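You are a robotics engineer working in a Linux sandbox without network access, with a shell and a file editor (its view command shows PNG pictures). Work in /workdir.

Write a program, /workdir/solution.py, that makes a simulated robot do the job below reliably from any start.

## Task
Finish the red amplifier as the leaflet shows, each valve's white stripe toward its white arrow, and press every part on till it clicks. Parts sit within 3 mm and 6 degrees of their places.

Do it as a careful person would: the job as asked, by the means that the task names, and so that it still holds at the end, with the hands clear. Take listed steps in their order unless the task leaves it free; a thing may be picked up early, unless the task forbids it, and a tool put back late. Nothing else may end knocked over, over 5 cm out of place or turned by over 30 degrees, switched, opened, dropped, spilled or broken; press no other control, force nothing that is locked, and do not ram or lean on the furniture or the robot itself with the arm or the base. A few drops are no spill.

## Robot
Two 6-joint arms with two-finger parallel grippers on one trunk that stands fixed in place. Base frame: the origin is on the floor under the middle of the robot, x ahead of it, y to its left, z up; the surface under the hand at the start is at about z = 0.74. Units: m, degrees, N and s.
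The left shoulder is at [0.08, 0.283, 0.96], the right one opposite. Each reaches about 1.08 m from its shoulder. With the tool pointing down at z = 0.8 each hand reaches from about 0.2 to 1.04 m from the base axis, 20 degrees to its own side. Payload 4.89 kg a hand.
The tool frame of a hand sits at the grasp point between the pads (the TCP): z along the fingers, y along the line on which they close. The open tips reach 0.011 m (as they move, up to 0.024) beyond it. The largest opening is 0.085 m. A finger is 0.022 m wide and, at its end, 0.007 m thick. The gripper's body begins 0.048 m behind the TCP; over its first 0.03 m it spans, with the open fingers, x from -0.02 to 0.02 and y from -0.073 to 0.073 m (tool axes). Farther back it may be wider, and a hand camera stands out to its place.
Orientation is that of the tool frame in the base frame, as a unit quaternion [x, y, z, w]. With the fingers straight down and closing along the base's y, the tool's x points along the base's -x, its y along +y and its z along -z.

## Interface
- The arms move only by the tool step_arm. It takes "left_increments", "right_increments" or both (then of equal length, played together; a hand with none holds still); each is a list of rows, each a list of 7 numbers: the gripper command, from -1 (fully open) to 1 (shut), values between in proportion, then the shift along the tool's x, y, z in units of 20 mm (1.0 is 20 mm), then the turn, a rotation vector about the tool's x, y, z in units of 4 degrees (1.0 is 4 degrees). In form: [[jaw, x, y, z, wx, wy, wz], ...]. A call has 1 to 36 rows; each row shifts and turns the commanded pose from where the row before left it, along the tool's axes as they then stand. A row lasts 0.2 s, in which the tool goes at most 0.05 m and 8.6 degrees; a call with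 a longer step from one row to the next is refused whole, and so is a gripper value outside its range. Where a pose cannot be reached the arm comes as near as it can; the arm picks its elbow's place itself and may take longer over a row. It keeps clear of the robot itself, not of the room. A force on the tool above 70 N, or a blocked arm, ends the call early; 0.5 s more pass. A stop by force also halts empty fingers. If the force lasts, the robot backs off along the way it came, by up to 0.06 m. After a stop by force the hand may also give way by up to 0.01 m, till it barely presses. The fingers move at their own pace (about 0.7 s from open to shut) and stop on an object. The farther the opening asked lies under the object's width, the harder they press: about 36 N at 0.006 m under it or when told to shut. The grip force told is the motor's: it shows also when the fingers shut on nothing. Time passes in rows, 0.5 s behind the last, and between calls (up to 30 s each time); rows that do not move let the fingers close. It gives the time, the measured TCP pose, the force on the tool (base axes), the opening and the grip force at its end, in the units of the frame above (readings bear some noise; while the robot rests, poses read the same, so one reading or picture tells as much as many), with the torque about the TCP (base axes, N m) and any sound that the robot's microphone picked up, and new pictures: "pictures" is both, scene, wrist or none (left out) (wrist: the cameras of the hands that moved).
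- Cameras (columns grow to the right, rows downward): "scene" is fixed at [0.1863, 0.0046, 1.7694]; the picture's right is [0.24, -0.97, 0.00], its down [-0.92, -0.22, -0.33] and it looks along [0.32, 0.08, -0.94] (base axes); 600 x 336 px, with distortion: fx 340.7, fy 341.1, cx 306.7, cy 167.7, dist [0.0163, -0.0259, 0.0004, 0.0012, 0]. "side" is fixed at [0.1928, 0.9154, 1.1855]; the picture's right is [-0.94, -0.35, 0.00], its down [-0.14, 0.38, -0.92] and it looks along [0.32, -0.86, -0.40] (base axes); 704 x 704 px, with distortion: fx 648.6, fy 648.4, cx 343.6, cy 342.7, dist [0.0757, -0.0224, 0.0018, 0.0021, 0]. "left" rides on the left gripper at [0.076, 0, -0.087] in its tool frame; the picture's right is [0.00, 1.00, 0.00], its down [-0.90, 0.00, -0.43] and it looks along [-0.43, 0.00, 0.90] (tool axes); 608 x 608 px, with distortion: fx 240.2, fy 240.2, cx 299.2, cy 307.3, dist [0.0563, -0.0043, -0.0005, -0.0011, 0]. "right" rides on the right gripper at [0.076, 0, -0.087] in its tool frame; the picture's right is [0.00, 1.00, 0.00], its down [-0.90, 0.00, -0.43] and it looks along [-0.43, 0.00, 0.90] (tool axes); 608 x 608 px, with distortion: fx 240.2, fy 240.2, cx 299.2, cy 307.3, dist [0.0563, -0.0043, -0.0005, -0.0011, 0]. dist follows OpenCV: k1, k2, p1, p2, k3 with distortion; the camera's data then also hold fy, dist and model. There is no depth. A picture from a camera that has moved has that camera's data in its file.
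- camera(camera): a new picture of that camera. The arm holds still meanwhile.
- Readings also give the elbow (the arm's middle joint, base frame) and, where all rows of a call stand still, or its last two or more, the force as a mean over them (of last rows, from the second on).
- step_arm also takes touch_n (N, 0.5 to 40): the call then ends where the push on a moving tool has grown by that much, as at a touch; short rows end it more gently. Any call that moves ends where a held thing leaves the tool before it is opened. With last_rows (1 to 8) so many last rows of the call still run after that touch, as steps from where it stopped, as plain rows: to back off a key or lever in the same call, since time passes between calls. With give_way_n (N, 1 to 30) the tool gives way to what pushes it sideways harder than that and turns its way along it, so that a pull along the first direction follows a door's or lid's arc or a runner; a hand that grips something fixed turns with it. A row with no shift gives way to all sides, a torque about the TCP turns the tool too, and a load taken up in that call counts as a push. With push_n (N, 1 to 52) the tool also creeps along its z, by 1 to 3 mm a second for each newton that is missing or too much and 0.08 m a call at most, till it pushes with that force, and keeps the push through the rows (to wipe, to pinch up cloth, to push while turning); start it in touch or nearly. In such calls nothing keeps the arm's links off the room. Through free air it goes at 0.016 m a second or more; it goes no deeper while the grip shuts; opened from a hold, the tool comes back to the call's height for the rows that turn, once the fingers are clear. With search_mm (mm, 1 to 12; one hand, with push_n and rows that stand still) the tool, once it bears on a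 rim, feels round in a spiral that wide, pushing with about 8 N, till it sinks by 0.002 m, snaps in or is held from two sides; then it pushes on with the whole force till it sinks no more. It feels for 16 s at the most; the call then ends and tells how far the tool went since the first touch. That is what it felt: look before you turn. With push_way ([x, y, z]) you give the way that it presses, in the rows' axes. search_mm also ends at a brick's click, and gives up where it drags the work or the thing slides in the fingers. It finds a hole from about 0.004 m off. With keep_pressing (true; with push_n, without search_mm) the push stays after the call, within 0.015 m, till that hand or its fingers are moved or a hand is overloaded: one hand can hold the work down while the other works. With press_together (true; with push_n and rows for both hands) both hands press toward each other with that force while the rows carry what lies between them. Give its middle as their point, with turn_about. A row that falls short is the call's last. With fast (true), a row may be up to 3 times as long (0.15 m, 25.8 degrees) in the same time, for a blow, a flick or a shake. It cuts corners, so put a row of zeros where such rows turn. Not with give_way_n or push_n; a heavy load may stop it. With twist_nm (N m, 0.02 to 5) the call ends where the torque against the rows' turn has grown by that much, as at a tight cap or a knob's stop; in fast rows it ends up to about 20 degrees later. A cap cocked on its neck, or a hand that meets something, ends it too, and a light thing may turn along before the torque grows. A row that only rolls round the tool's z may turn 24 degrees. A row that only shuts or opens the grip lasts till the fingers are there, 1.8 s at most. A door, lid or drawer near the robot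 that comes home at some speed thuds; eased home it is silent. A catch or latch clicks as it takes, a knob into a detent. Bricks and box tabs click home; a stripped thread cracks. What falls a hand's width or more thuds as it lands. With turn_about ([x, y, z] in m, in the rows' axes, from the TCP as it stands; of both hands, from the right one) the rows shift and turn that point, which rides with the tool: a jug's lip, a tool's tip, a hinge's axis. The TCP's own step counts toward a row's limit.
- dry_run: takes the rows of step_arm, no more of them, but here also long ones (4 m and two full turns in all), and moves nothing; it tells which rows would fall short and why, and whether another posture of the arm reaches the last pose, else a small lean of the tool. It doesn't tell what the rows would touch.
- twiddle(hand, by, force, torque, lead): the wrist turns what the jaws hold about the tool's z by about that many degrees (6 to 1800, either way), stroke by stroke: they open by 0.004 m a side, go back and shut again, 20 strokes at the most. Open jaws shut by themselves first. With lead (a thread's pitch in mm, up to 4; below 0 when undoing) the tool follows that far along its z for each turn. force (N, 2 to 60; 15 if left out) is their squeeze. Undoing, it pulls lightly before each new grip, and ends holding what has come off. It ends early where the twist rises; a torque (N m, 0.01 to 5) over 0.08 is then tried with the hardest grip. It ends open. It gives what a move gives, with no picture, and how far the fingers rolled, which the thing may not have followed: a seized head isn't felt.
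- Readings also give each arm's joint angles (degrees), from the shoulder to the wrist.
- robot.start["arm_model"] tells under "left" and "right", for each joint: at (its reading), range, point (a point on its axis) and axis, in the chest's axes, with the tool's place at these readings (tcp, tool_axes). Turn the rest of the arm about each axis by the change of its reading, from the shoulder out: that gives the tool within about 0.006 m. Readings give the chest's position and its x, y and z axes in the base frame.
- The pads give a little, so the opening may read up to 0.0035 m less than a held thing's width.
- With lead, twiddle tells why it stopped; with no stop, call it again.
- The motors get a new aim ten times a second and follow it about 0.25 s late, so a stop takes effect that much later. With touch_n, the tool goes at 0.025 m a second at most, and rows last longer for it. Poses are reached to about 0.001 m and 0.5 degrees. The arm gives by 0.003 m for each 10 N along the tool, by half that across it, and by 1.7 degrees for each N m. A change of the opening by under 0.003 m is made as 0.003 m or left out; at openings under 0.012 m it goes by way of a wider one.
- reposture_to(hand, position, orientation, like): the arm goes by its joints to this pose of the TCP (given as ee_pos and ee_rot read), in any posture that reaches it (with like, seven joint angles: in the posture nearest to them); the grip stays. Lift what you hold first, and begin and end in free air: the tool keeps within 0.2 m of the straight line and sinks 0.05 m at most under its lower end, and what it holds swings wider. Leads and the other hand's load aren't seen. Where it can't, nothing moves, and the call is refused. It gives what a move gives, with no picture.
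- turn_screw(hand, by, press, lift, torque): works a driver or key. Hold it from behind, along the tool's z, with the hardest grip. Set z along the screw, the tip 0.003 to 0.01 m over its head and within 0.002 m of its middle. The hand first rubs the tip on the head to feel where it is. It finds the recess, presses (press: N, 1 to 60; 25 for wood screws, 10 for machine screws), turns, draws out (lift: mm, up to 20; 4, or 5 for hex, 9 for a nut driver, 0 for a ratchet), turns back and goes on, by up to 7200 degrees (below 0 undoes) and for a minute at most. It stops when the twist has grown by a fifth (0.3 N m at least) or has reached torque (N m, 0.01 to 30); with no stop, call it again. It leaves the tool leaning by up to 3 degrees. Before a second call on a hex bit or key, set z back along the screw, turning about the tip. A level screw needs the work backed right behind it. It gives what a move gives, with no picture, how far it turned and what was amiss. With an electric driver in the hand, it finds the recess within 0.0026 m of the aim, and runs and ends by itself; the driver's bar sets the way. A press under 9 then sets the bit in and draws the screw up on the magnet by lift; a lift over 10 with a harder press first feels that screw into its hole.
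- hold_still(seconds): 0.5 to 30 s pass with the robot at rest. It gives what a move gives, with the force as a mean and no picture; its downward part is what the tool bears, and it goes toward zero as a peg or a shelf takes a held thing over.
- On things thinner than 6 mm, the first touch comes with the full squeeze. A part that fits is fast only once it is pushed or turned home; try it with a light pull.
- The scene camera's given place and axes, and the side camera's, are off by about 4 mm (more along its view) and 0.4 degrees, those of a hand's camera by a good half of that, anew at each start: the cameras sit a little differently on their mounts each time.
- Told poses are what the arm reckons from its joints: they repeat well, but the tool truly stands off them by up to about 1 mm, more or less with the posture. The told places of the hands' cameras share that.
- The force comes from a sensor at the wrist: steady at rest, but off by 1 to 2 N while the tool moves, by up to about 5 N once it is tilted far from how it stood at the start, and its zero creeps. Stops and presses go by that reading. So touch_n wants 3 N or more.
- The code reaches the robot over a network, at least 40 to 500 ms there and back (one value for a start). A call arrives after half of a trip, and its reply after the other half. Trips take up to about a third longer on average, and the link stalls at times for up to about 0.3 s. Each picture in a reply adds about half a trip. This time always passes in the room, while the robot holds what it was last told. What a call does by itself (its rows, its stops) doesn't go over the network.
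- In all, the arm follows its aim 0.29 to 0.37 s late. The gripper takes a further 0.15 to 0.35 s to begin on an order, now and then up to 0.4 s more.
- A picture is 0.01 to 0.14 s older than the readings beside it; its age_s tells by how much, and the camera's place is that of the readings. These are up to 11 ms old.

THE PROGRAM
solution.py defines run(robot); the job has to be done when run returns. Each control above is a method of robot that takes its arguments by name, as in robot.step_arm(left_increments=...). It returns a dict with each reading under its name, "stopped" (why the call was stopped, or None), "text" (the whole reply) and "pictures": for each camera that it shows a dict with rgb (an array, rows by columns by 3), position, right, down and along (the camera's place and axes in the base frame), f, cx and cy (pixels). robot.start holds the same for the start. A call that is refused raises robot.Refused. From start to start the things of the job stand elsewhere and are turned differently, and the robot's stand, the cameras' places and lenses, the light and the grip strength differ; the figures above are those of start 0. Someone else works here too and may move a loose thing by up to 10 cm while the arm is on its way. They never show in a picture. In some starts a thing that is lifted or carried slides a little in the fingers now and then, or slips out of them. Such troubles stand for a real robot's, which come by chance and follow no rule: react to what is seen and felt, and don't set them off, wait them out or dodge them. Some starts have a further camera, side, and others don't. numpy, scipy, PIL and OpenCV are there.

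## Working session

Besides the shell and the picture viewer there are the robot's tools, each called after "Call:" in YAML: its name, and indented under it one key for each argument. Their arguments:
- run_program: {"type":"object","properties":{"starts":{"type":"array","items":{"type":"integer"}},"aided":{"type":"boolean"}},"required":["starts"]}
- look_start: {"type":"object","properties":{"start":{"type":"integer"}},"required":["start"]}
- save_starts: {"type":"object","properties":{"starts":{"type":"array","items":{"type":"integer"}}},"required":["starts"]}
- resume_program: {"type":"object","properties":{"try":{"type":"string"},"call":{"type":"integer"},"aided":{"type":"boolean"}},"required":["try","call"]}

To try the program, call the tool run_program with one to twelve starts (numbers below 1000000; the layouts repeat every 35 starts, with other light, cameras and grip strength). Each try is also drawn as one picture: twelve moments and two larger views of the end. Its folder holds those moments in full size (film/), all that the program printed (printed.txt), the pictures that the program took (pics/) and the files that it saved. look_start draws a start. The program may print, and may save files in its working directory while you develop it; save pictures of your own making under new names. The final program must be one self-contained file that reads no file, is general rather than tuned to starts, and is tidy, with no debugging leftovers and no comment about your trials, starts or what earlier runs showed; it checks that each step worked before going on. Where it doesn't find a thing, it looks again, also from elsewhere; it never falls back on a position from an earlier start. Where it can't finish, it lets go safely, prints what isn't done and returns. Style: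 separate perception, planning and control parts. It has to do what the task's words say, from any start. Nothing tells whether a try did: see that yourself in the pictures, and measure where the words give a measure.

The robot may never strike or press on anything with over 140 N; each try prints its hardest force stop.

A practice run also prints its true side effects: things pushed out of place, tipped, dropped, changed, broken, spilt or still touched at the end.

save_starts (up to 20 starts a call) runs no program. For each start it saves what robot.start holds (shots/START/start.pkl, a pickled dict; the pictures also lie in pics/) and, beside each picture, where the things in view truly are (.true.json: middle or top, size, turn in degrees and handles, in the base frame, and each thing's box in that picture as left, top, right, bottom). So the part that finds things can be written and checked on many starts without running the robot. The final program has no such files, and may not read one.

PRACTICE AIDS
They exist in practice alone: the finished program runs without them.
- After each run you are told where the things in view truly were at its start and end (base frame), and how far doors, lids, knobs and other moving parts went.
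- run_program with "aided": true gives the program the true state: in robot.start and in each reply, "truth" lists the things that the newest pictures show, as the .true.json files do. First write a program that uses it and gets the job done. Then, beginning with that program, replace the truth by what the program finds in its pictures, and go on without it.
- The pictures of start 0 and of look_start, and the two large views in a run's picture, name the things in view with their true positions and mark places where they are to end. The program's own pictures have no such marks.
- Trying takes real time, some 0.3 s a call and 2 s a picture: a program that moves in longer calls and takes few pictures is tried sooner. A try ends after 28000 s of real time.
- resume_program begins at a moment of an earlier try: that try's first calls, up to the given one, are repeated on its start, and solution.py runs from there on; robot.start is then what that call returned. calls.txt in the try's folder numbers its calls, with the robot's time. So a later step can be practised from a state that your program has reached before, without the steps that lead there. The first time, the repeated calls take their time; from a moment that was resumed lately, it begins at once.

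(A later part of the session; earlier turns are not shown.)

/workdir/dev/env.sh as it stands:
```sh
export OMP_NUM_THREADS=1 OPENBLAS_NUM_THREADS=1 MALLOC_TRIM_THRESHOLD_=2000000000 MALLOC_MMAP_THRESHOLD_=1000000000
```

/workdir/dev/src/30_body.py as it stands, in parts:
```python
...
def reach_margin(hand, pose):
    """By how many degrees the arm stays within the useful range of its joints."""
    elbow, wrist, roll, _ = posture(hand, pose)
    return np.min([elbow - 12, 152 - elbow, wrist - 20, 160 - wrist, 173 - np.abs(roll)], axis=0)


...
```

```bash
cd /workdir/dev; cp parts_new.py src/12_parts.py; cat x2.py x_log.py lib.py ds.py; ls next; cat x1.py; cat t18.py t19.py t20.py; cat tr1.py
```

```text
def run(robot):
    A={h:Arm(robot,h) for h in HANDS}
    am=[t for t in robot.camera(camera='scene')['truth'] if t['name']=='headphone amplifier']
    def park(a): a.move(Pose(np.r_[a.pose.centre[:2],1.05],a.pose.rotation),Pose(np.array([0.42,0.48*SIDE[a.hand],1.08]),DOWN))
    for a in A.values(): park(a)
    T=[t for t in robot.camera(camera='scene')['truth'] if t['name']=='headphone amplifier'][0]
    n=min(DATA,key=lambda n:np.linalg.norm(np.array(DATA[n][0][0][0])[:2]-T['centre'][:2])+abs(wrap(bearing_of(np.array(DATA[n][0][0][1])[:,0])-T['yaw']))*0.002); print('layout',n)
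    F=[Thing(s,np.array(c),np.array(R)) for s,(c,R) in zip((AMPLIFIER,LEAFLET,VALVE_BOARD,KNOB_BOARD),DATA[n][0])]
    SH={s.name:s for s in KIT}; P=[Thing(SH[k],np.array(c),np.array(R)) for k,c,R in DATA[n][1]]
    def travel(a,goal,extra=()):
        for route in plan_routes(a.hand,a.pose,goal,a.balls,F+P+list(extra)):
            if a.can_follow(route): a.move(*route); return
        raise Setback('no route')
    shots=[]
    for part in list(P[:8]):
        g,t=(A['left'],A['right']) if part.shape not in KNOBS else (A['right'],A['left'])
        G=plan_grasps(g.hand,part,F,P)
        if not G: print(part.shape.name,'no grasp'); continue
        G=G[0]; print(part.shape.name,'merit %.1f open %.3f'%(G.merit,G.opening),G.firm,G.pose.axis)
        if not G.firm or is_upright(G.pose.inverse()@part): continue
        try:
            g.grip(G.opening); travel(g,G.pose.ahead(-0.06)); g.settle(G.pose.ahead(-0.025))
            hit=g.feel(G.pose,5); print('  hit',hit,(G.pose.inverse()@g.pose).centre*1000); g.grip(0); print('  width',g.width)
            g.held=g.pose.inverse()@part; P.remove(part); g.move(g.pose.shifted(UP*0.04))
            tops,depth=plan_top_grasp(g.held); inpart=Pose(g.held.centre,frame(g.held.axis,-UP+MM*ASKEW))
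            for place in meeting_places(t.hand):
                gp=place@inpart.inverse(); tp=max((gp@x for x in tops),key=lambda p:reach_margin(t.hand,p)-50*p.rotation[0,0])
                vp=viewing_pose(place.centre,place.rotation[:,0],0.13,place.axis)
                if min(reach_margin(g.hand,gp),reach_margin(t.hand,tp),reach_margin(g.hand,vp))>3 and min(room(p,gripper_balls(0.06),F) for p in(gp,tp,vp))>0.03: break
            print('  place',place.centre,place.axis,'depth',depth,'gap',room(tp,gripper_balls(2*part.shape.radius+0.02),[Balls(gp,gripper_balls(g.width))]))
            travel(g,gp); g.settle(gp); t.grip(2*part.shape.radius+0.02); travel(t,tp.ahead(-0.07),[Balls(gp,g.balls)]); t.settle(tp.ahead(-depth-0.01))
            hit=t.feel(tp,5); print('  hit',hit,(tp.inverse()@t.pose).centre*1000); t.grip(0); print('  width',t.width,t.read('ft_force'))
            t.held=t.pose.inverse()@(g.pose@g.held); g.held=None; g.grip(0.06); g.move(g.pose.ahead(-0.06)); g.grip(0.085)
            g.move(Pose(vp.centre,g.pose.rotation).ahead(-0.03)); g.move(vp); base=t.pose; q=posture(t.hand,base)[2]
            for k in sorted((wrap(q+90*i) for i in range(4))):
                t.move(base.rolled(-SIDE[t.hand]*(np.clip(k,-172,172)-q)))
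                pic=robot.camera(camera=g.hand)['pictures'][g.hand]; own=robot.camera(camera=t.hand)['pictures'][t.hand] if k<-90 else None
                shots.append(dict(name=part.shape.name,pic=dict(pic),own=own and dict(own),tool=(t.pose.centre,t.pose.rotation),held=(t.held.centre,t.held.rotation),hand=t.hand))
            park(g); spot=Pose(np.array([0.3+0.05*len(shots)/4,-0.36 if t.hand=='right' else 0.42,TABLE+part.shape.length/2+t.held.centre[2]]),DOWN)
            travel(t,spot.ahead(-0.05)); t.feel(spot.ahead(0.003),5); t.grip(0.05); t.held=None; t.move(t.pose.ahead(-0.08)); park(t)
        except Setback as e: print('  SETBACK',e); break
    pickle.dump(shots,open('shots.pkl','wb'))


_log=open('log.txt','w'); _p=print
def print(*a): _p(*a,file=_log,flush=True)
np.set_printoptions(precision=4, suppress=True, linewidth=200)
import pickle
import glob
_src=''.join(open(f).read() for f in sorted(glob.glob('/workdir/dev/src/*.py')))
open('/tmp/all_src.py','w').write(_src)
exec(compile(_src,'/tmp/all_src.py','exec'))
from ds import *
import time
def bgr(v): return np.ascontiguousarray(np.clip(v.rgb[...,::-1],0,255).astype(np.uint8))
def show_field(f):
    h=(np.degrees(np.arctan2(f[...,1],f[...,0]))%360/2).astype(np.uint8); m=np.clip(np.hypot(f[...,0],f[...,1])*255,0,255).astype(np.uint8)
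    return cv2.cvtColor(np.dstack([h,h*0+170,m]),cv2.COLOR_HSV2BGR)
CAL=pickle.load(open('/workdir/dev/calib.pkl','rb'))
def views(n,M,hand,prefix): return [View(picture(m),CAL[n,m['hand']][2]) for m in sel(M,hand,prefix)]
def plane(v,o,ex,ey,w,h,res):
    u=np.arange(-w/2,w/2+1e-9,res); t=np.arange(h/2,-h/2-1e-9,-res)
    px=v.project(np.asarray(o)+u[None,:,None]*ex+t[:,None,None]*ey); m=px.real.astype('f4'),px.imag.astype('f4')
    return cv2.remap(v.rgb[...,::-1].copy(),*m,cv2.INTER_CUBIC),cv2.remap(v.valid,*m,cv2.INTER_LINEAR)
def fixtures(n): return [Thing(s,*p) for s,p in zip((AMPLIFIER,LEAFLET,VALVE_BOARD,KNOB_BOARD),pickle.load(open('/workdir/dev/fix.pkl','rb'))[n])]
TN={'short valve':SHORT_VALVE,'tall valve':TALL_VALVE,'short valve shield':SHORT_SHIELD,'tall valve shield':TALL_SHIELD,'volume knob':VOLUME_KNOB,'tone knob':TONE_KNOB,'jack adapter':JACK}
def draw(im,v,t,col=(0,255,0),k=1):
    R=frame(t.axis,v.eye-t.centre+1e-6) if t.shape.radius else t.rotation
    s=t.shape.cues['edge']; e=(v.eye-t.centre)@R; s=s[(s[:,6]*e[2]>=s[:,2]*s[:,6])&(s[:,7]>0)]
    for p in v.project(t.centre+s[:,:3]@R.T): cv2.circle(im,(int(p.real*k*16+(k-1)*8),int(p.imag*k*16+(k-1)*8)),12,col,-1,cv2.LINE_AA,4)
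SH={s.name:s for s in KIT}
def patches(n):
    out=[]
    for d in pickle.load(open('/workdir/dev/patch.pkl','rb'))[n]:
        p=Patch.__new__(Patch); p.__dict__=d; out.append(p)
    return out
import glob,pickle,cv2,numpy as np,os
np.set_printoptions(precision=4,suppress=True,linewidth=200)
STARTS=list(range(105,140))
def folder(n): return sorted(glob.glob(f'/workdir/runs/01[4-7]_start{n}'))[-1]
def load(n):
    d=folder(n); M=pickle.load(open(d+'/meta.pkl','rb')); fs=sorted(f for f in glob.glob(d+'/pics/*.png') if not os.path.basename(f).startswith('000'))
    assert len(fs)==len(M['meta'])
    for m,f in zip(M['meta'],fs): m['file']=f
    return M['meta']
def picture(m):
    p=dict(m['cam']); p['rgb']=cv2.imread(m['file'])[...,::-1].copy(); return p
def sel(meta,hand,prefix): return [m for m in meta if (hand is None or m['hand']==hand) and m['name'].startswith(prefix)]
def truth(meta,name,first=None):
    best=[]
    for m in ([first] if first else [])+meta:
        t=[x for x in m['truth'] if x['name']==name]
        if len(t)>len(best): best=t
    return best
def mont(ims,cols,out='/tmp/m.png'):
    ims=[cv2.cvtColor(i,cv2.COLOR_GRAY2BGR) if i.ndim==2 else i for i in ims]
    while len(ims)%cols: ims.append(ims[0]*0)
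    cv2.imwrite(out,np.vstack([np.hstack(ims[i:i+cols]) for i in range(0,len(ims),cols)]))
def label(im,t,y=12): 
    im=np.ascontiguousarray(im); cv2.putText(im,str(t),(3,y),0,0.45,(0,0,0),3); cv2.putText(im,str(t),(3,y),0,0.45,(0,255,255),1); return im
def run(robot):
    A={h:Arm(robot,h) for h in HANDS}; T={}
    def upd(tr):
        seen={}
        for t in tr or []: seen.setdefault(t['name'],[]).append(t)
        T.update(seen)
    upd(robot.start['truth'])
    def truth(): upd(robot.camera(camera='scene')['truth'])
    def park(a): a.move(Pose(np.r_[a.pose.centre[:2],1.05],a.pose.rotation),Pose(np.array([0.42,0.48*SIDE[a.hand],1.08]),DOWN))
    for a in A.values(): park(a)
    truth()
    def trial(a,name,L,r,xy,seat,depth,offs,dirn):
        t=[t for t in T[name] if t['tilt']<3]
        if not t: print('no upright',name); return
        t=t[0]; top=t['foot_top_z'][1]; am=T['headphone amplifier'][0]; amp=Pose(np.r_[am['centre'][:2],TABLE],turn(UP,am['yaw']))
        R=DOWN
        if 'valve' in name and 'shield' not in name:
            pass
        a.grip(2*r+0.016); g=Pose(np.r_[t['centre'][:2],top-depth+tip_reach(2*r)],R)
        a.move(Pose(np.r_[a.pose.centre[:2],1.0],a.pose.rotation),Pose(np.r_[g.centre[:2],1.0],R),g.ahead(-0.04)); a.settle(g); a.grip(0); print(name,t,'width',a.width)
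        dz=g.centre[2]-t['centre'][2]
        place=amp.at([xy[0]*MM,xy[1]*MM,0]); place[2]=seat+dz
        if 'valve' in name and 'shield' not in name:
            R=turn(UP,wrap(am['yaw']-t['yaw']+STRIPE))@R
        goal=Pose(place,R)
        a.move(g.shifted(UP*0.13),goal.shifted(UP*0.13),goal.shifted(UP*0.03 if 'shield' not in name else UP*0.06))
        for o in offs:
            p=goal.shifted(direction(dirn)*o*MM); a.settle(p.shifted(UP*(0.02 if 'shield' not in name else 0.06))); f0=a.read('ft_force')
            a.feel(p.ahead(0.002),4); z1=(a.pose.centre-goal.centre)*1000; c=a.clicks
            a.feel(a.pose.ahead(0.025),27,0.002); z2=(a.pose.centre-goal.centre)*1000
            print('  off',o,'touch',z1.round(1),'pushed',z2.round(1),'F',(a.read('ft_force')-f0).round(1),a.reply.get('heard'),a.reply['stopped'] and a.reply['stopped'][:40],a.width)
            if a.clicks>c: break
            a.play([a.pose.ahead(-0.02)])
        a.grip(2*r+0.016); a.move(a.pose.shifted(UP*0.08)); truth(); print('   ->',T[name],T['headphone amplifier'][0]['centre'],place)
    STRIPE=0
    L,Rr=A['left'],A['right']
    trial(L,'short valve',.049,.0105,(0,7),0.8005,0.02,(5,4,3,2,1.5,1,0),45)
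    trial(L,'tall valve',.071,.0105,(64,7),0.8115,0.025,(5,4,3,2,1.5,1,0),200)
    trial(L,'tall valve shield',.072,.016,(64,7),0.819,0.025,(5,4,3,2,1.5,1,0),120)
    trial(L,'short valve shield',.05,.016,(0,7),0.808,0.02,(5,4,3,2,1.5,1,0),120)
    park(L)
    trial(Rr,'volume knob',.018,.017,(-64,-51),0.794,0.012,(5,4,3,2,1.5,1,0),10)
    trial(Rr,'tone knob',.018,.012,(0,-51),0.794,0.012,(5,4,3,2,1.5,1,0),100)
    trial(Rr,'jack adapter',.054,.0063,(64,-51),0.782,0.016,(5,4,3,2,1.5,1,0),250)
from lib import *
TR=pickle.load(open('true.pkl','rb'))
for n in STARTS:
    F=fixtures(n)+patches(n)[1:]; P=[Thing(SH[p['name']],p['centre'],p['R']) for p in TR[n]]; o=[]; t=time.time()
    for p in list(P):
        G=plan_grasps('left' if p.shape in VALVES+SHIELDS else 'right',p,F,P); P.remove(p)
        o.append('%s%s:%s'%(p.shape.name[0],p.shape.name.split()[1][0],'%4.1f%s'%(G[0].merit,' ' if G[0].firm else '*') if G else 'NONE '))
    print(n,*o,'%.0fs'%(time.time()-t))
from lib import *
import sys
TR=pickle.load(open('true.pkl','rb')); ims=[]
for a in sys.argv[1:]:
    n,i=map(int,a.split(':')); M=load(n); p=TR[n][i]; t=Thing(SH[p['name']],p['centre'],p['R'])
    vs=views(n,M,None,'close|'+p['k']+'|')+views(n,M,'left','mid'); v=max(vs,key=lambda v:v.read('seen',v.project(t.centre+0.04*direction(np.arange(0,360,45.)))).sum()-10*np.linalg.norm(v.eye-t.centre))
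    im,_=plane(v,t.centre,np.array([0,-1,0]),np.array([1,0,0]),0.15,0.15,0.0006); im=np.clip(im,0,255).astype('u1'); cv2.circle(im,(125,125),2,(0,0,255),-1)
    ims.append(label(im,'%s %s %.2f %.2f'%(a,p['name'][:8],*t.centre[:2])))
mont(ims,6)
from lib import *
import sys
ims=[]
for r in sys.argv[1:]:
  S=pickle.load(open(f'/workdir/runs/{r}/shots.pkl','rb'))
  for i,s in enumerate(S):
    im=s['pic']['rgb'][90:300,235:365,::-1]; ims.append(label(cv2.resize(im,None,fx=1.4,fy=1.4,interpolation=2),s['name'][:9]))
mont(ims[:12]+ims[20:32],8)
a=cv2.imread('/tmp/m.png'); S=pickle.load(open(f'/workdir/runs/{sys.argv[1]}/shots.pkl','rb'))
b=np.hstack([S[0]['pic']['rgb'][:400,100:500,::-1]]+[cv2.resize(s['own']['rgb'][250:450,234:366,::-1],None,fx=2,fy=2) for s in [x for x in S if x['own']][:3]+[x for x in S if x['own']][-1:]])
cv2.imwrite('/tmp/m.png',np.vstack([a,b[:,:a.shape[1]]]))
# gather features of candidates and true poses
import lib,sys,re
from lib import *
from multiprocessing import Pool
src=open('/tmp/all_src.py').read()
mv=src[src.index('def match_view('):src.index('def refine(')].replace('def match_view','def feat_view').replace('shape.cues','shape.onehot').replace('(scores[:, 0] * (1 - end_on) + scores[:, 1] * end_on) / np.maximum(seen, 0.1)','np.hstack([scores*(1-end_on[:,None]),scores*end_on[:,None]])/np.maximum(seen,0.1)[:,None]')
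exec(mv)
class Rec:
    def __init__(s,name,cues,**k): s.cues=cues
ns_=dict(lib.__dict__); ns_['Shape']=Rec; exec(open('src/12_parts.py').read(),ns_)
for s,r in zip(KIT,ns_['KIT']):
    s.onehot={}; s.groups=r.cues
    for g,(layer,a,b,sm) in enumerate(r.cues):
        rows=[[*x,*(np.eye(len(r.cues))[g]/len(sm))] for x in sm]; s.onehot[layer]=np.float32([*s.onehot.get(layer,[]),*rows])
def feats(parts,vs,slack):
    c=np.array([p.centre for p in parts]); R=np.array([p.rotation for p in parts]); tot=0; sg=0
    for v in vs:
        f,t=feat_view(parts[0].shape,v,c,R,slack,1); t=t*(v.read('seen',v.project(c))>0); tot=tot+f*t[:,None]; sg=sg+t
    return tot/(sg+0.6)[:,None]
TR=pickle.load(open('true.pkl','rb'))
def kind(p,T):
    "1 right, 0 wrong, -1 undecided"
    out=0
    for t in T:
        if t.shape is not p.shape: continue
        d=np.linalg.norm(t.centre-p.centre); a=angle_between(t.axis,p.axis)
        if p.shape in KNOBS and abs(t.axis[2])<0.3: a=min(a,180-a)
        if d<0.0035 and a<10: return 1
        if d<0.007 and a<22: out=-1
    return out
def job(n):
    M=load(n); a,l,vb,kb=fixtures(n); fl,cl=patches(n); fl.gap=fl.gap+0.02; out=[]; msg=''; t0=time.time(); rng=np.random.default_rng(n)
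    if n in(123,131): a.centre=a.centre+[0,0,0]
    T=[Thing(SH[p['name']],p['centre'],p['R']) for p in TR[n]]; chosen=[]
    for hand,b,half,kit in(('left',vb,0.3,KIT[:6]),('right',kb,0.2,KIT[6:8])):
        hide=[a,l,fl,cl]
        vs=[v.without(hide) for v in views(n,M,hand,'high')+views(n,M,hand,'mid')]
        pl=busy_places(vs,b.centre,half,hide); C=[]
        for s in dict.fromkeys(kit):
            c=part_candidates(s,vs,pl,[vb,kb]); C+=c
            pos=[t for t in T if t.shape is s]; pos=refine(pos,vs,0.8*MM,1.5,6,0.9*MM,free=True)
            for t,q in zip([t for t in T if t.shape is s],pos): t.score=q.score
            allp=pos+c; y=[1]*len(pos)+[kind(p,T) for p in c]
            out.append((s.name,'far',feats(allp,vs,0.9*MM),np.array(y),np.array([p.axis[2] for p in allp])))
        ch=choose_parts(C,kit); chosen+=[(p.shape.name,p.centre,p.rotation,p.score) for p in ch]
        for t in T:
            if t.shape in kit and not any(kind(p,[t]) for p in ch):
                msg+=' | %s z%.1f true %.2f cand %.2f'%(t.shape.name,t.axis[2],t.score,max([p.score for p in C if kind(p,[t])]+[0]))
        msg+=' [%.2f/%.2f]'%(min(t.score for t in T if t.shape in kit),max([p.score for p in C if all(not overlap(p,t) and not overlap(t,p) for t in T)]+[0]))
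        if n in(123,131): hide=hide[1:]
        cm=sel(M,hand,'close')
        for i in range(0,len(cm)-1,2):
            k=cm[i]['name'].split('|')[1]
            if k=='jack adapter': continue
            vs=[View(picture(m),CAL[n,hand][2]).without(hide) for m in cm[i:i+2]]
            aim=vs[0].cast(np.array(299+192j),0.765); t=min([t for t in T if t.shape is TN[k]],key=lambda t:np.linalg.norm(t.centre-aim))
            if np.linalg.norm((t.centre-aim)[:2])>0.03: continue
            pl=level_grid(5*MM,TABLE,t.centre[:2]+rng.uniform(-.002,.002,2),(0.03,0.03)).reshape(-1,3); C=[]
            for s in dict.fromkeys(kit):
                c=part_candidates(s,vs,pl,[vb,kb],4); C+=c
                pos=refine([t],vs,0.8*MM,1.5,6,0.9*MM,free=True) if s is t.shape else []
                allp=pos+c; y=[1]*len(pos)+[kind(p,T) for p in c]
                out.append((s.name,'near',feats(allp,vs,0.9*MM),np.array(y),np.array([p.axis[2] for p in allp])))
            C=[p for p in C if (overlap(p,t) or overlap(t,p)) and not any(kind(p,[u]) for u in T if u is not t)] or C; best=max(C,key=lambda p:p.score)
            if not kind(best,T): msg+=' | NEAR %s z%.1f -> %s %.2f (%.2f) d%.0f a%.0f'%(t.shape.name,t.axis[2],best.shape.name,best.score,max([p.score for p in C if kind(p,[t])]+[0]),np.linalg.norm(best.centre-t.centre)*1000,angle_between(best.axis,t.axis))
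    print(n,msg,flush=True)
    return out,chosen
if __name__=='__main__':
    cv2.setNumThreads(1); ns=[int(x) for x in sys.argv[2:]] or STARTS
    r=dict(zip(ns,Pool(2).map(job,ns,1))); pickle.dump({n:x[0] for n,x in r.items()},open(f'feat{sys.argv[1]}.pkl','wb')); pickle.dump({n:x[1] for n,x in r.items()},open('coarse.pkl','wb'))
```

View /workdir/start0/pics/000_scene.png

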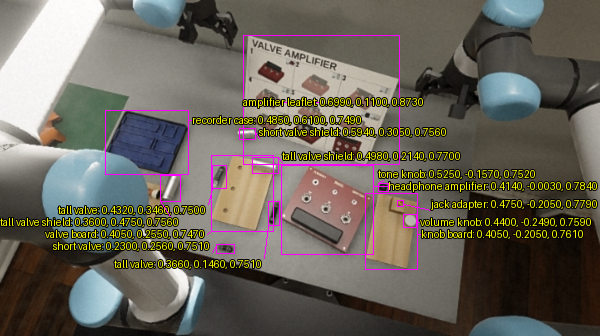

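View /workdir/start0/pics/000_side.png

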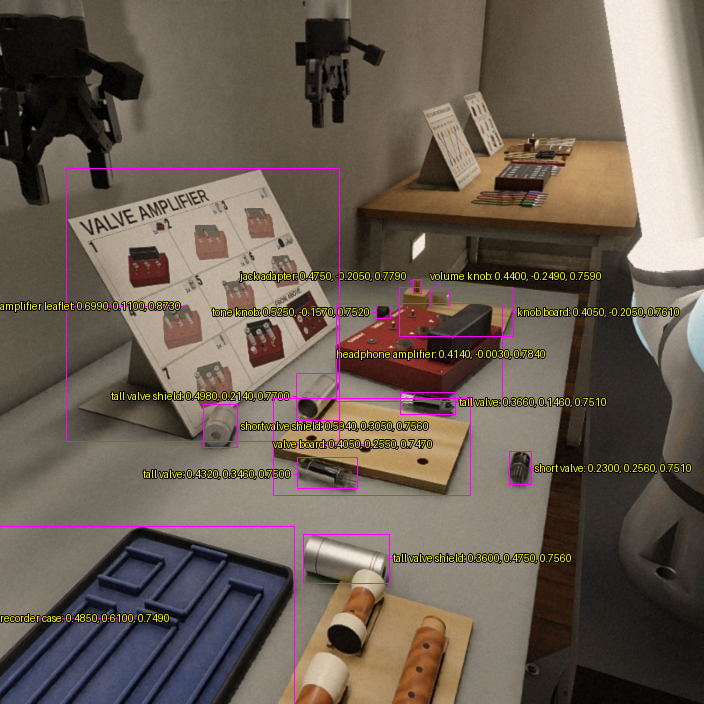

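```bash
cd /workdir/dev; . ./env.sh; sed -i 's/152 - elbow/160 - elbow/' src/30_body.py; python t18.py
```

```text
105 sv:14.4  tv:13.3  tv:13.7  ss:13.6  ts: 6.8  ts:18.2  vk:14.4  tk:11.1  ja:14.7  14s
106 sv:NONE  tv:10.7* tv: 9.2* ss:17.7  ts:18.0  ts:18.2  vk:14.4  tk:10.4  ja:14.7  12s
107 sv:12.7  tv:11.3* tv:14.7  ss:17.0  ts:18.2  ts:18.2  vk:14.1  tk:14.2  ja:14.7  7s
108 sv: 8.5* tv:17.3  tv: 7.2* ss:17.6  ts:18.2  ts:17.9  vk:14.4  tk:10.7  ja:14.7  12s
109 sv:14.7  tv: 9.8* tv: 8.8* ss:17.2  ts:18.2  ts:18.2  vk:14.3  tk:14.4  ja:14.7  10s
110 sv:15.0  tv:14.7  tv:12.5* ss:18.2  ts:18.2  ts:16.7  vk:13.7  tk:14.4  ja:14.7  8s
111 sv:14.7  tv: 8.0* tv:NONE  ss:17.3  ts:18.2  ts:18.2  vk:13.4  tk:14.4  ja:14.7  8s
112 sv:12.3  tv:16.2  tv:13.9  ss:18.2  ts:18.2  ts:18.2  vk:14.4  tk:13.4  ja:14.7  12s
113 sv:NONE  tv:14.7  tv:15.8  ss:18.1  ts:18.2  ts:18.2  vk:14.4  tk:13.9  ja:14.7  7s
114 sv: 8.2* tv: 8.0* tv: 9.5* ss:17.9  ts:18.2  ts:18.2  vk:NONE  tk:14.4  ja:14.7  12s
115 sv:14.7  tv:14.7  tv:16.5  ss:18.2  ts:17.2  ts:18.2  vk:13.8  tk:14.1  ja:14.7  11s
116 sv:14.7  tv:14.7  tv: 9.4* ss:18.2  ts:17.3  ts:14.7  vk:NONE  tk:13.5  ja:14.7  8s
117 sv:14.8  tv:15.3  tv:14.0  ss:17.5  ts:16.7  ts:18.2  vk:13.9  tk:14.4  ja:14.7  8s
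118 sv:14.7  tv:14.7  tv:14.7  ss:18.2  ts:18.2  ts:18.2  vk:14.4  tk:14.4  ja:14.7  4s
119 sv: 9.1* tv:14.7  tv:10.3  ss:17.2  ts:17.4  ts:18.2  vk:14.4  tk:14.4  ja:14.7  9s
120 sv: 9.5* tv:12.3* tv:14.8  ss:18.2  ts:18.2  ts:18.2  vk:14.4  tk:14.0  ja:14.7  11s
121 sv: 9.4* tv:16.0  tv:14.7  ss:18.2  ts:18.2  ts:18.2  vk:14.4  tk:13.5  ja:14.7  12s
122 sv: 8.6* tv:14.7  tv:13.9  ss:18.2  ts:18.2  ts:18.2  vk:NONE  tk:14.4  ja:14.7  10s
123 sv:16.9  tv:NONE  tv:NONE  ss:18.2  ts:17.6  ts:18.2  vk:13.7  tk:12.8  ja:14.7  7s
124 sv:16.2  tv:14.4  tv:12.1* ss:15.3  ts:17.9  ts:17.7  vk:13.9  tk:16.1  ja:14.7  13s
125 sv:12.2  tv:16.0  tv:16.4  ss:17.8  ts:18.2  ts:18.2  vk:13.6  tk:15.8  ja:14.7  7s
126 sv: 8.9* tv:15.2  tv: 9.5* ss:17.9  ts:18.2  ts:18.2  vk:14.4  tk:16.1  ja:14.7  9s
127 sv:12.0  tv:14.7  tv:11.2* ss:17.6  ts:18.2  ts:17.5  vk:14.4  tk:14.2  ja:14.7  5s
128 sv:14.0  tv: 8.2* tv:14.7  ss:11.6* ts:18.2  ts:18.2  vk:14.4  tk:NONE  ja:14.7  8s
129 sv: 8.9* tv:16.3  tv:14.3  ss:18.2  ts:18.2  ts:17.2  vk:14.4  tk:14.4  ja:14.7  8s
130 sv:NONE  tv:14.8  tv:17.3  ss:13.6  ts:18.2  ts:18.2  vk:14.4  tk:14.4  ja:14.7  10s
131 sv:15.5  tv: 9.3* tv:14.7  ss:13.0  ts:17.7  ts:17.9  vk:14.0  tk:16.1  ja:14.7  6s
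132 sv: 8.5* tv:14.7  tv:12.4* ss:14.7  ts:17.9  ts:18.2  vk:14.4  tk:14.4  ja:14.7  8s
133 sv:14.7  tv:14.4  tv:14.7  ss:16.6  ts:18.1  ts:16.9  vk:NONE  tk:13.8  ja:14.7  8s
134 sv: 8.6* tv:15.0  tv:14.7  ss: 9.5  ts:17.2  ts:17.9  vk:13.3  tk:10.0  ja:14.7  6s
135 sv:12.0* tv:14.7  tv:13.5  ss:14.5  ts:18.2  ts:18.2  vk:14.4  tk:15.4  ja:14.7  6s
136 sv:15.6  tv: 8.0* tv:NONE  ss:17.7  ts:18.2  ts:17.7  vk:14.4  tk:11.0  ja:14.7  17s
137 sv: 9.3* tv:13.9  tv:11.6* ss:NONE  ts:14.9  ts:17.2  vk:NONE  tk:14.4  ja:14.7  9s
138 sv: 8.1* tv:12.7  tv:14.5  ss:18.2  ts:14.8  ts:NONE  vk:13.5  tk:13.8  ja:14.7  5s
139 sv:16.9  tv:NONE  tv:16.0  ss:18.2  ts:18.2  ts:18.2  vk:14.3  tk:14.4  ja:14.7  6s
```

```bash
cd /workdir/dev; . ./env.sh; python t19.py 106:0 111:2 113:0 114:6 116:6 122:6 123:1 123:2 128:7 130:0 133:6 136:2 137:3 137:6 138:5 139:1 105:4 108:2 114:0 114:1 128:1 128:3 134:3 134:7
```

```text
(no output)
```

View /tmp/m.png

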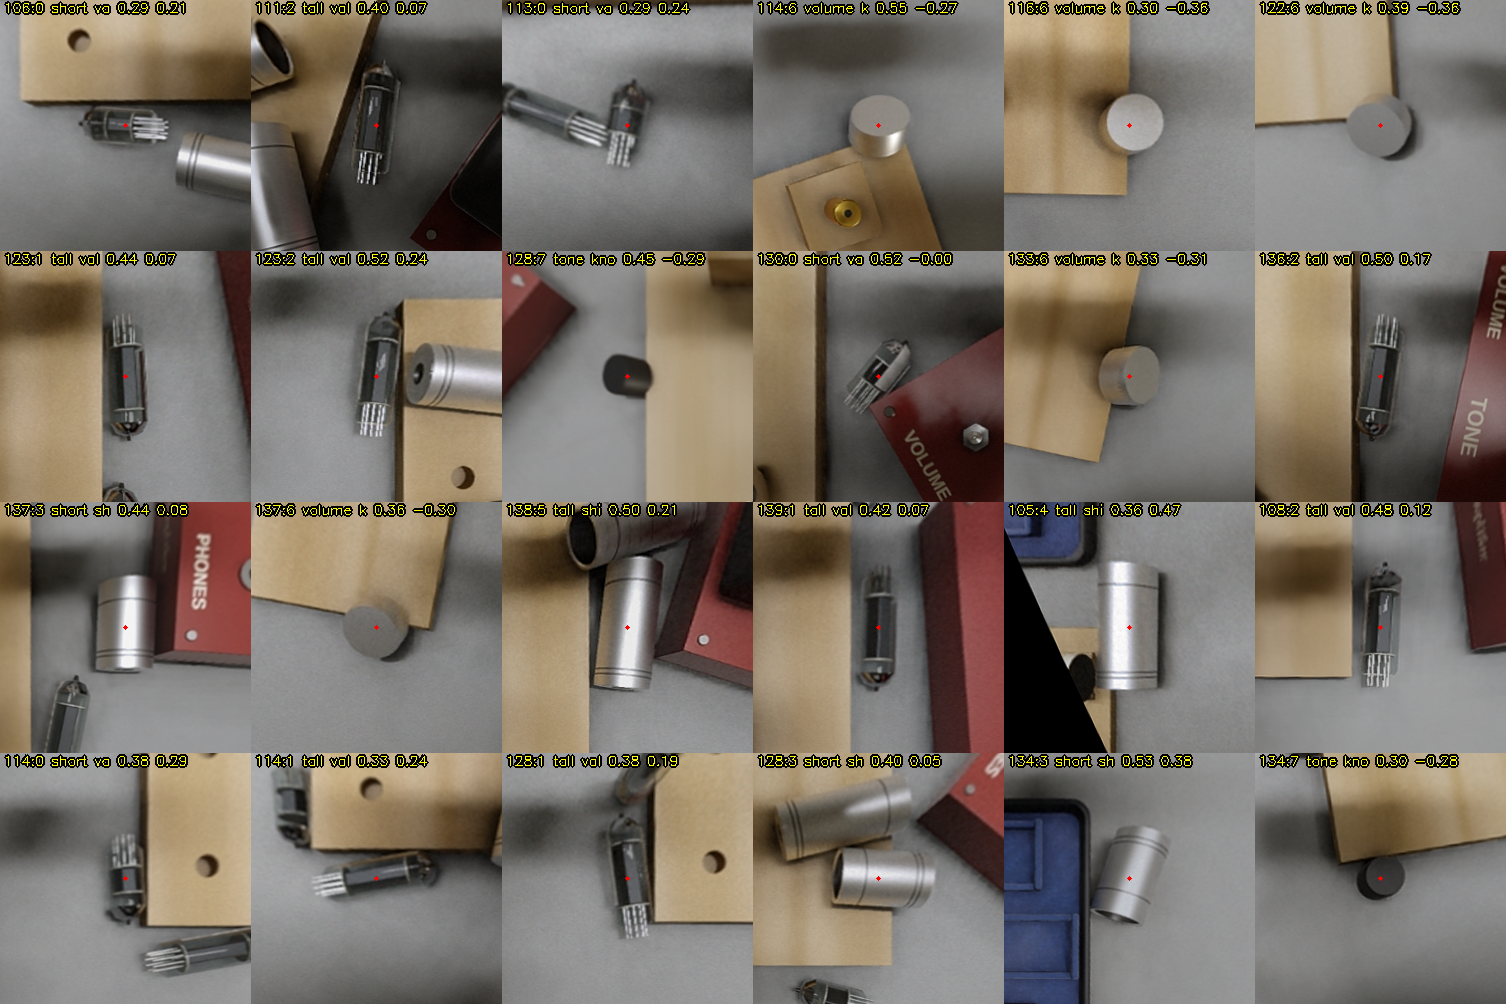

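```bash
cd /workdir/dev; . ./env.sh; ls ../runs | tail; python t20.py 019_start19 019_start5; cat ../runs/019_start19/log.txt
```

```text
017_start134
017_start135
017_start136
017_start137
017_start138
017_start139
018_start11
018_start27
019_start19
019_start5
layout 124
short valve merit 16.2 open 0.037 True [ 0.0002 -0.0005 -1.    ]
  hit False [0.4641 0.0179 0.0993]
  width 0.02
  place [0.48 0.   0.96] [ 0.     -0.7071  0.7071] depth 0.023 gap 0.007289668060032276
  hit False [-0.6     0.0004 -0.0808]
  width 0.0204 [1.6 3.9 2.9]
tall valve merit 14.4 open 0.031 True [-0.0626  0.1615 -0.9849]
  hit False [-0.7799 -0.0454  0.0157]
  width 0.0208
  place [0.48 0.   0.96] [ 0.     -0.7071  0.7071] depth 0.032 gap 0.016989602236899683
  hit False [ 0.3998 -0.2124 -0.6971]
  width 0.0208 [0.9 3.9 4. ]
tall valve merit 12.1 open 0.037 False [-0.3041  0.0573 -0.9509]
short shield merit 15.3 open 0.042 True [-0.3075  0.035  -0.9509]
  hit False [-0.4997  0.2087  0.4426]
  width 0.032
  place [0.48 0.   0.96] [ 0.     -0.7071  0.7071] depth 0.019529664928276402 gap 0.008708919121419335
  hit False [-0.1001 -0.1413  0.0489]
  width 0.032 [1.2 1.4 4.3]
tall shield merit 17.9 open 0.048 True [-0.0369 -0.2391 -0.9703]
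  hit False [0.1463 0.2875 0.8895]
  width 0.0312
  place [0.48 0.   0.96] [ 0.     -0.7071  0.7071] depth 0.02378783546784094 gap 0.011675176252259042
  hit False [0.8003 0.353  0.3561]
  width 0.0316 [0.8 3.7 2.1]
tall shield merit 17.3 open 0.048 True [-0.0002 -0.0008 -1.    ]
  hit False [-0.404   0.3304 -0.3804]
  width 0.0316
  place [0.48 0.   0.96] [ 0.     -0.7071  0.7071] depth 0.03 gap 0.028700004372120728
  hit False [ 0.0998 -0.0709 -0.6235]
  width 0.032 [1. 3. 3.]
volume knob merit 13.9 open 0.050 True [-0.0182  0.3415 -0.9397]
tone knob merit 16.1 open 0.040 True [-0.0006 -0.0007 -1.    ]
  hit False [-0.0992 -0.0706  0.1539]
  width 0.0231
  place [0.48 0.   0.96] [0.     0.7071 0.7071] depth 0.009064245954803587 gap 0.0056527895537936855
  hit False [-0.0003 -0.4243  0.1894]
  width 0.0231 [-0.1  0.2 -0.7]
```

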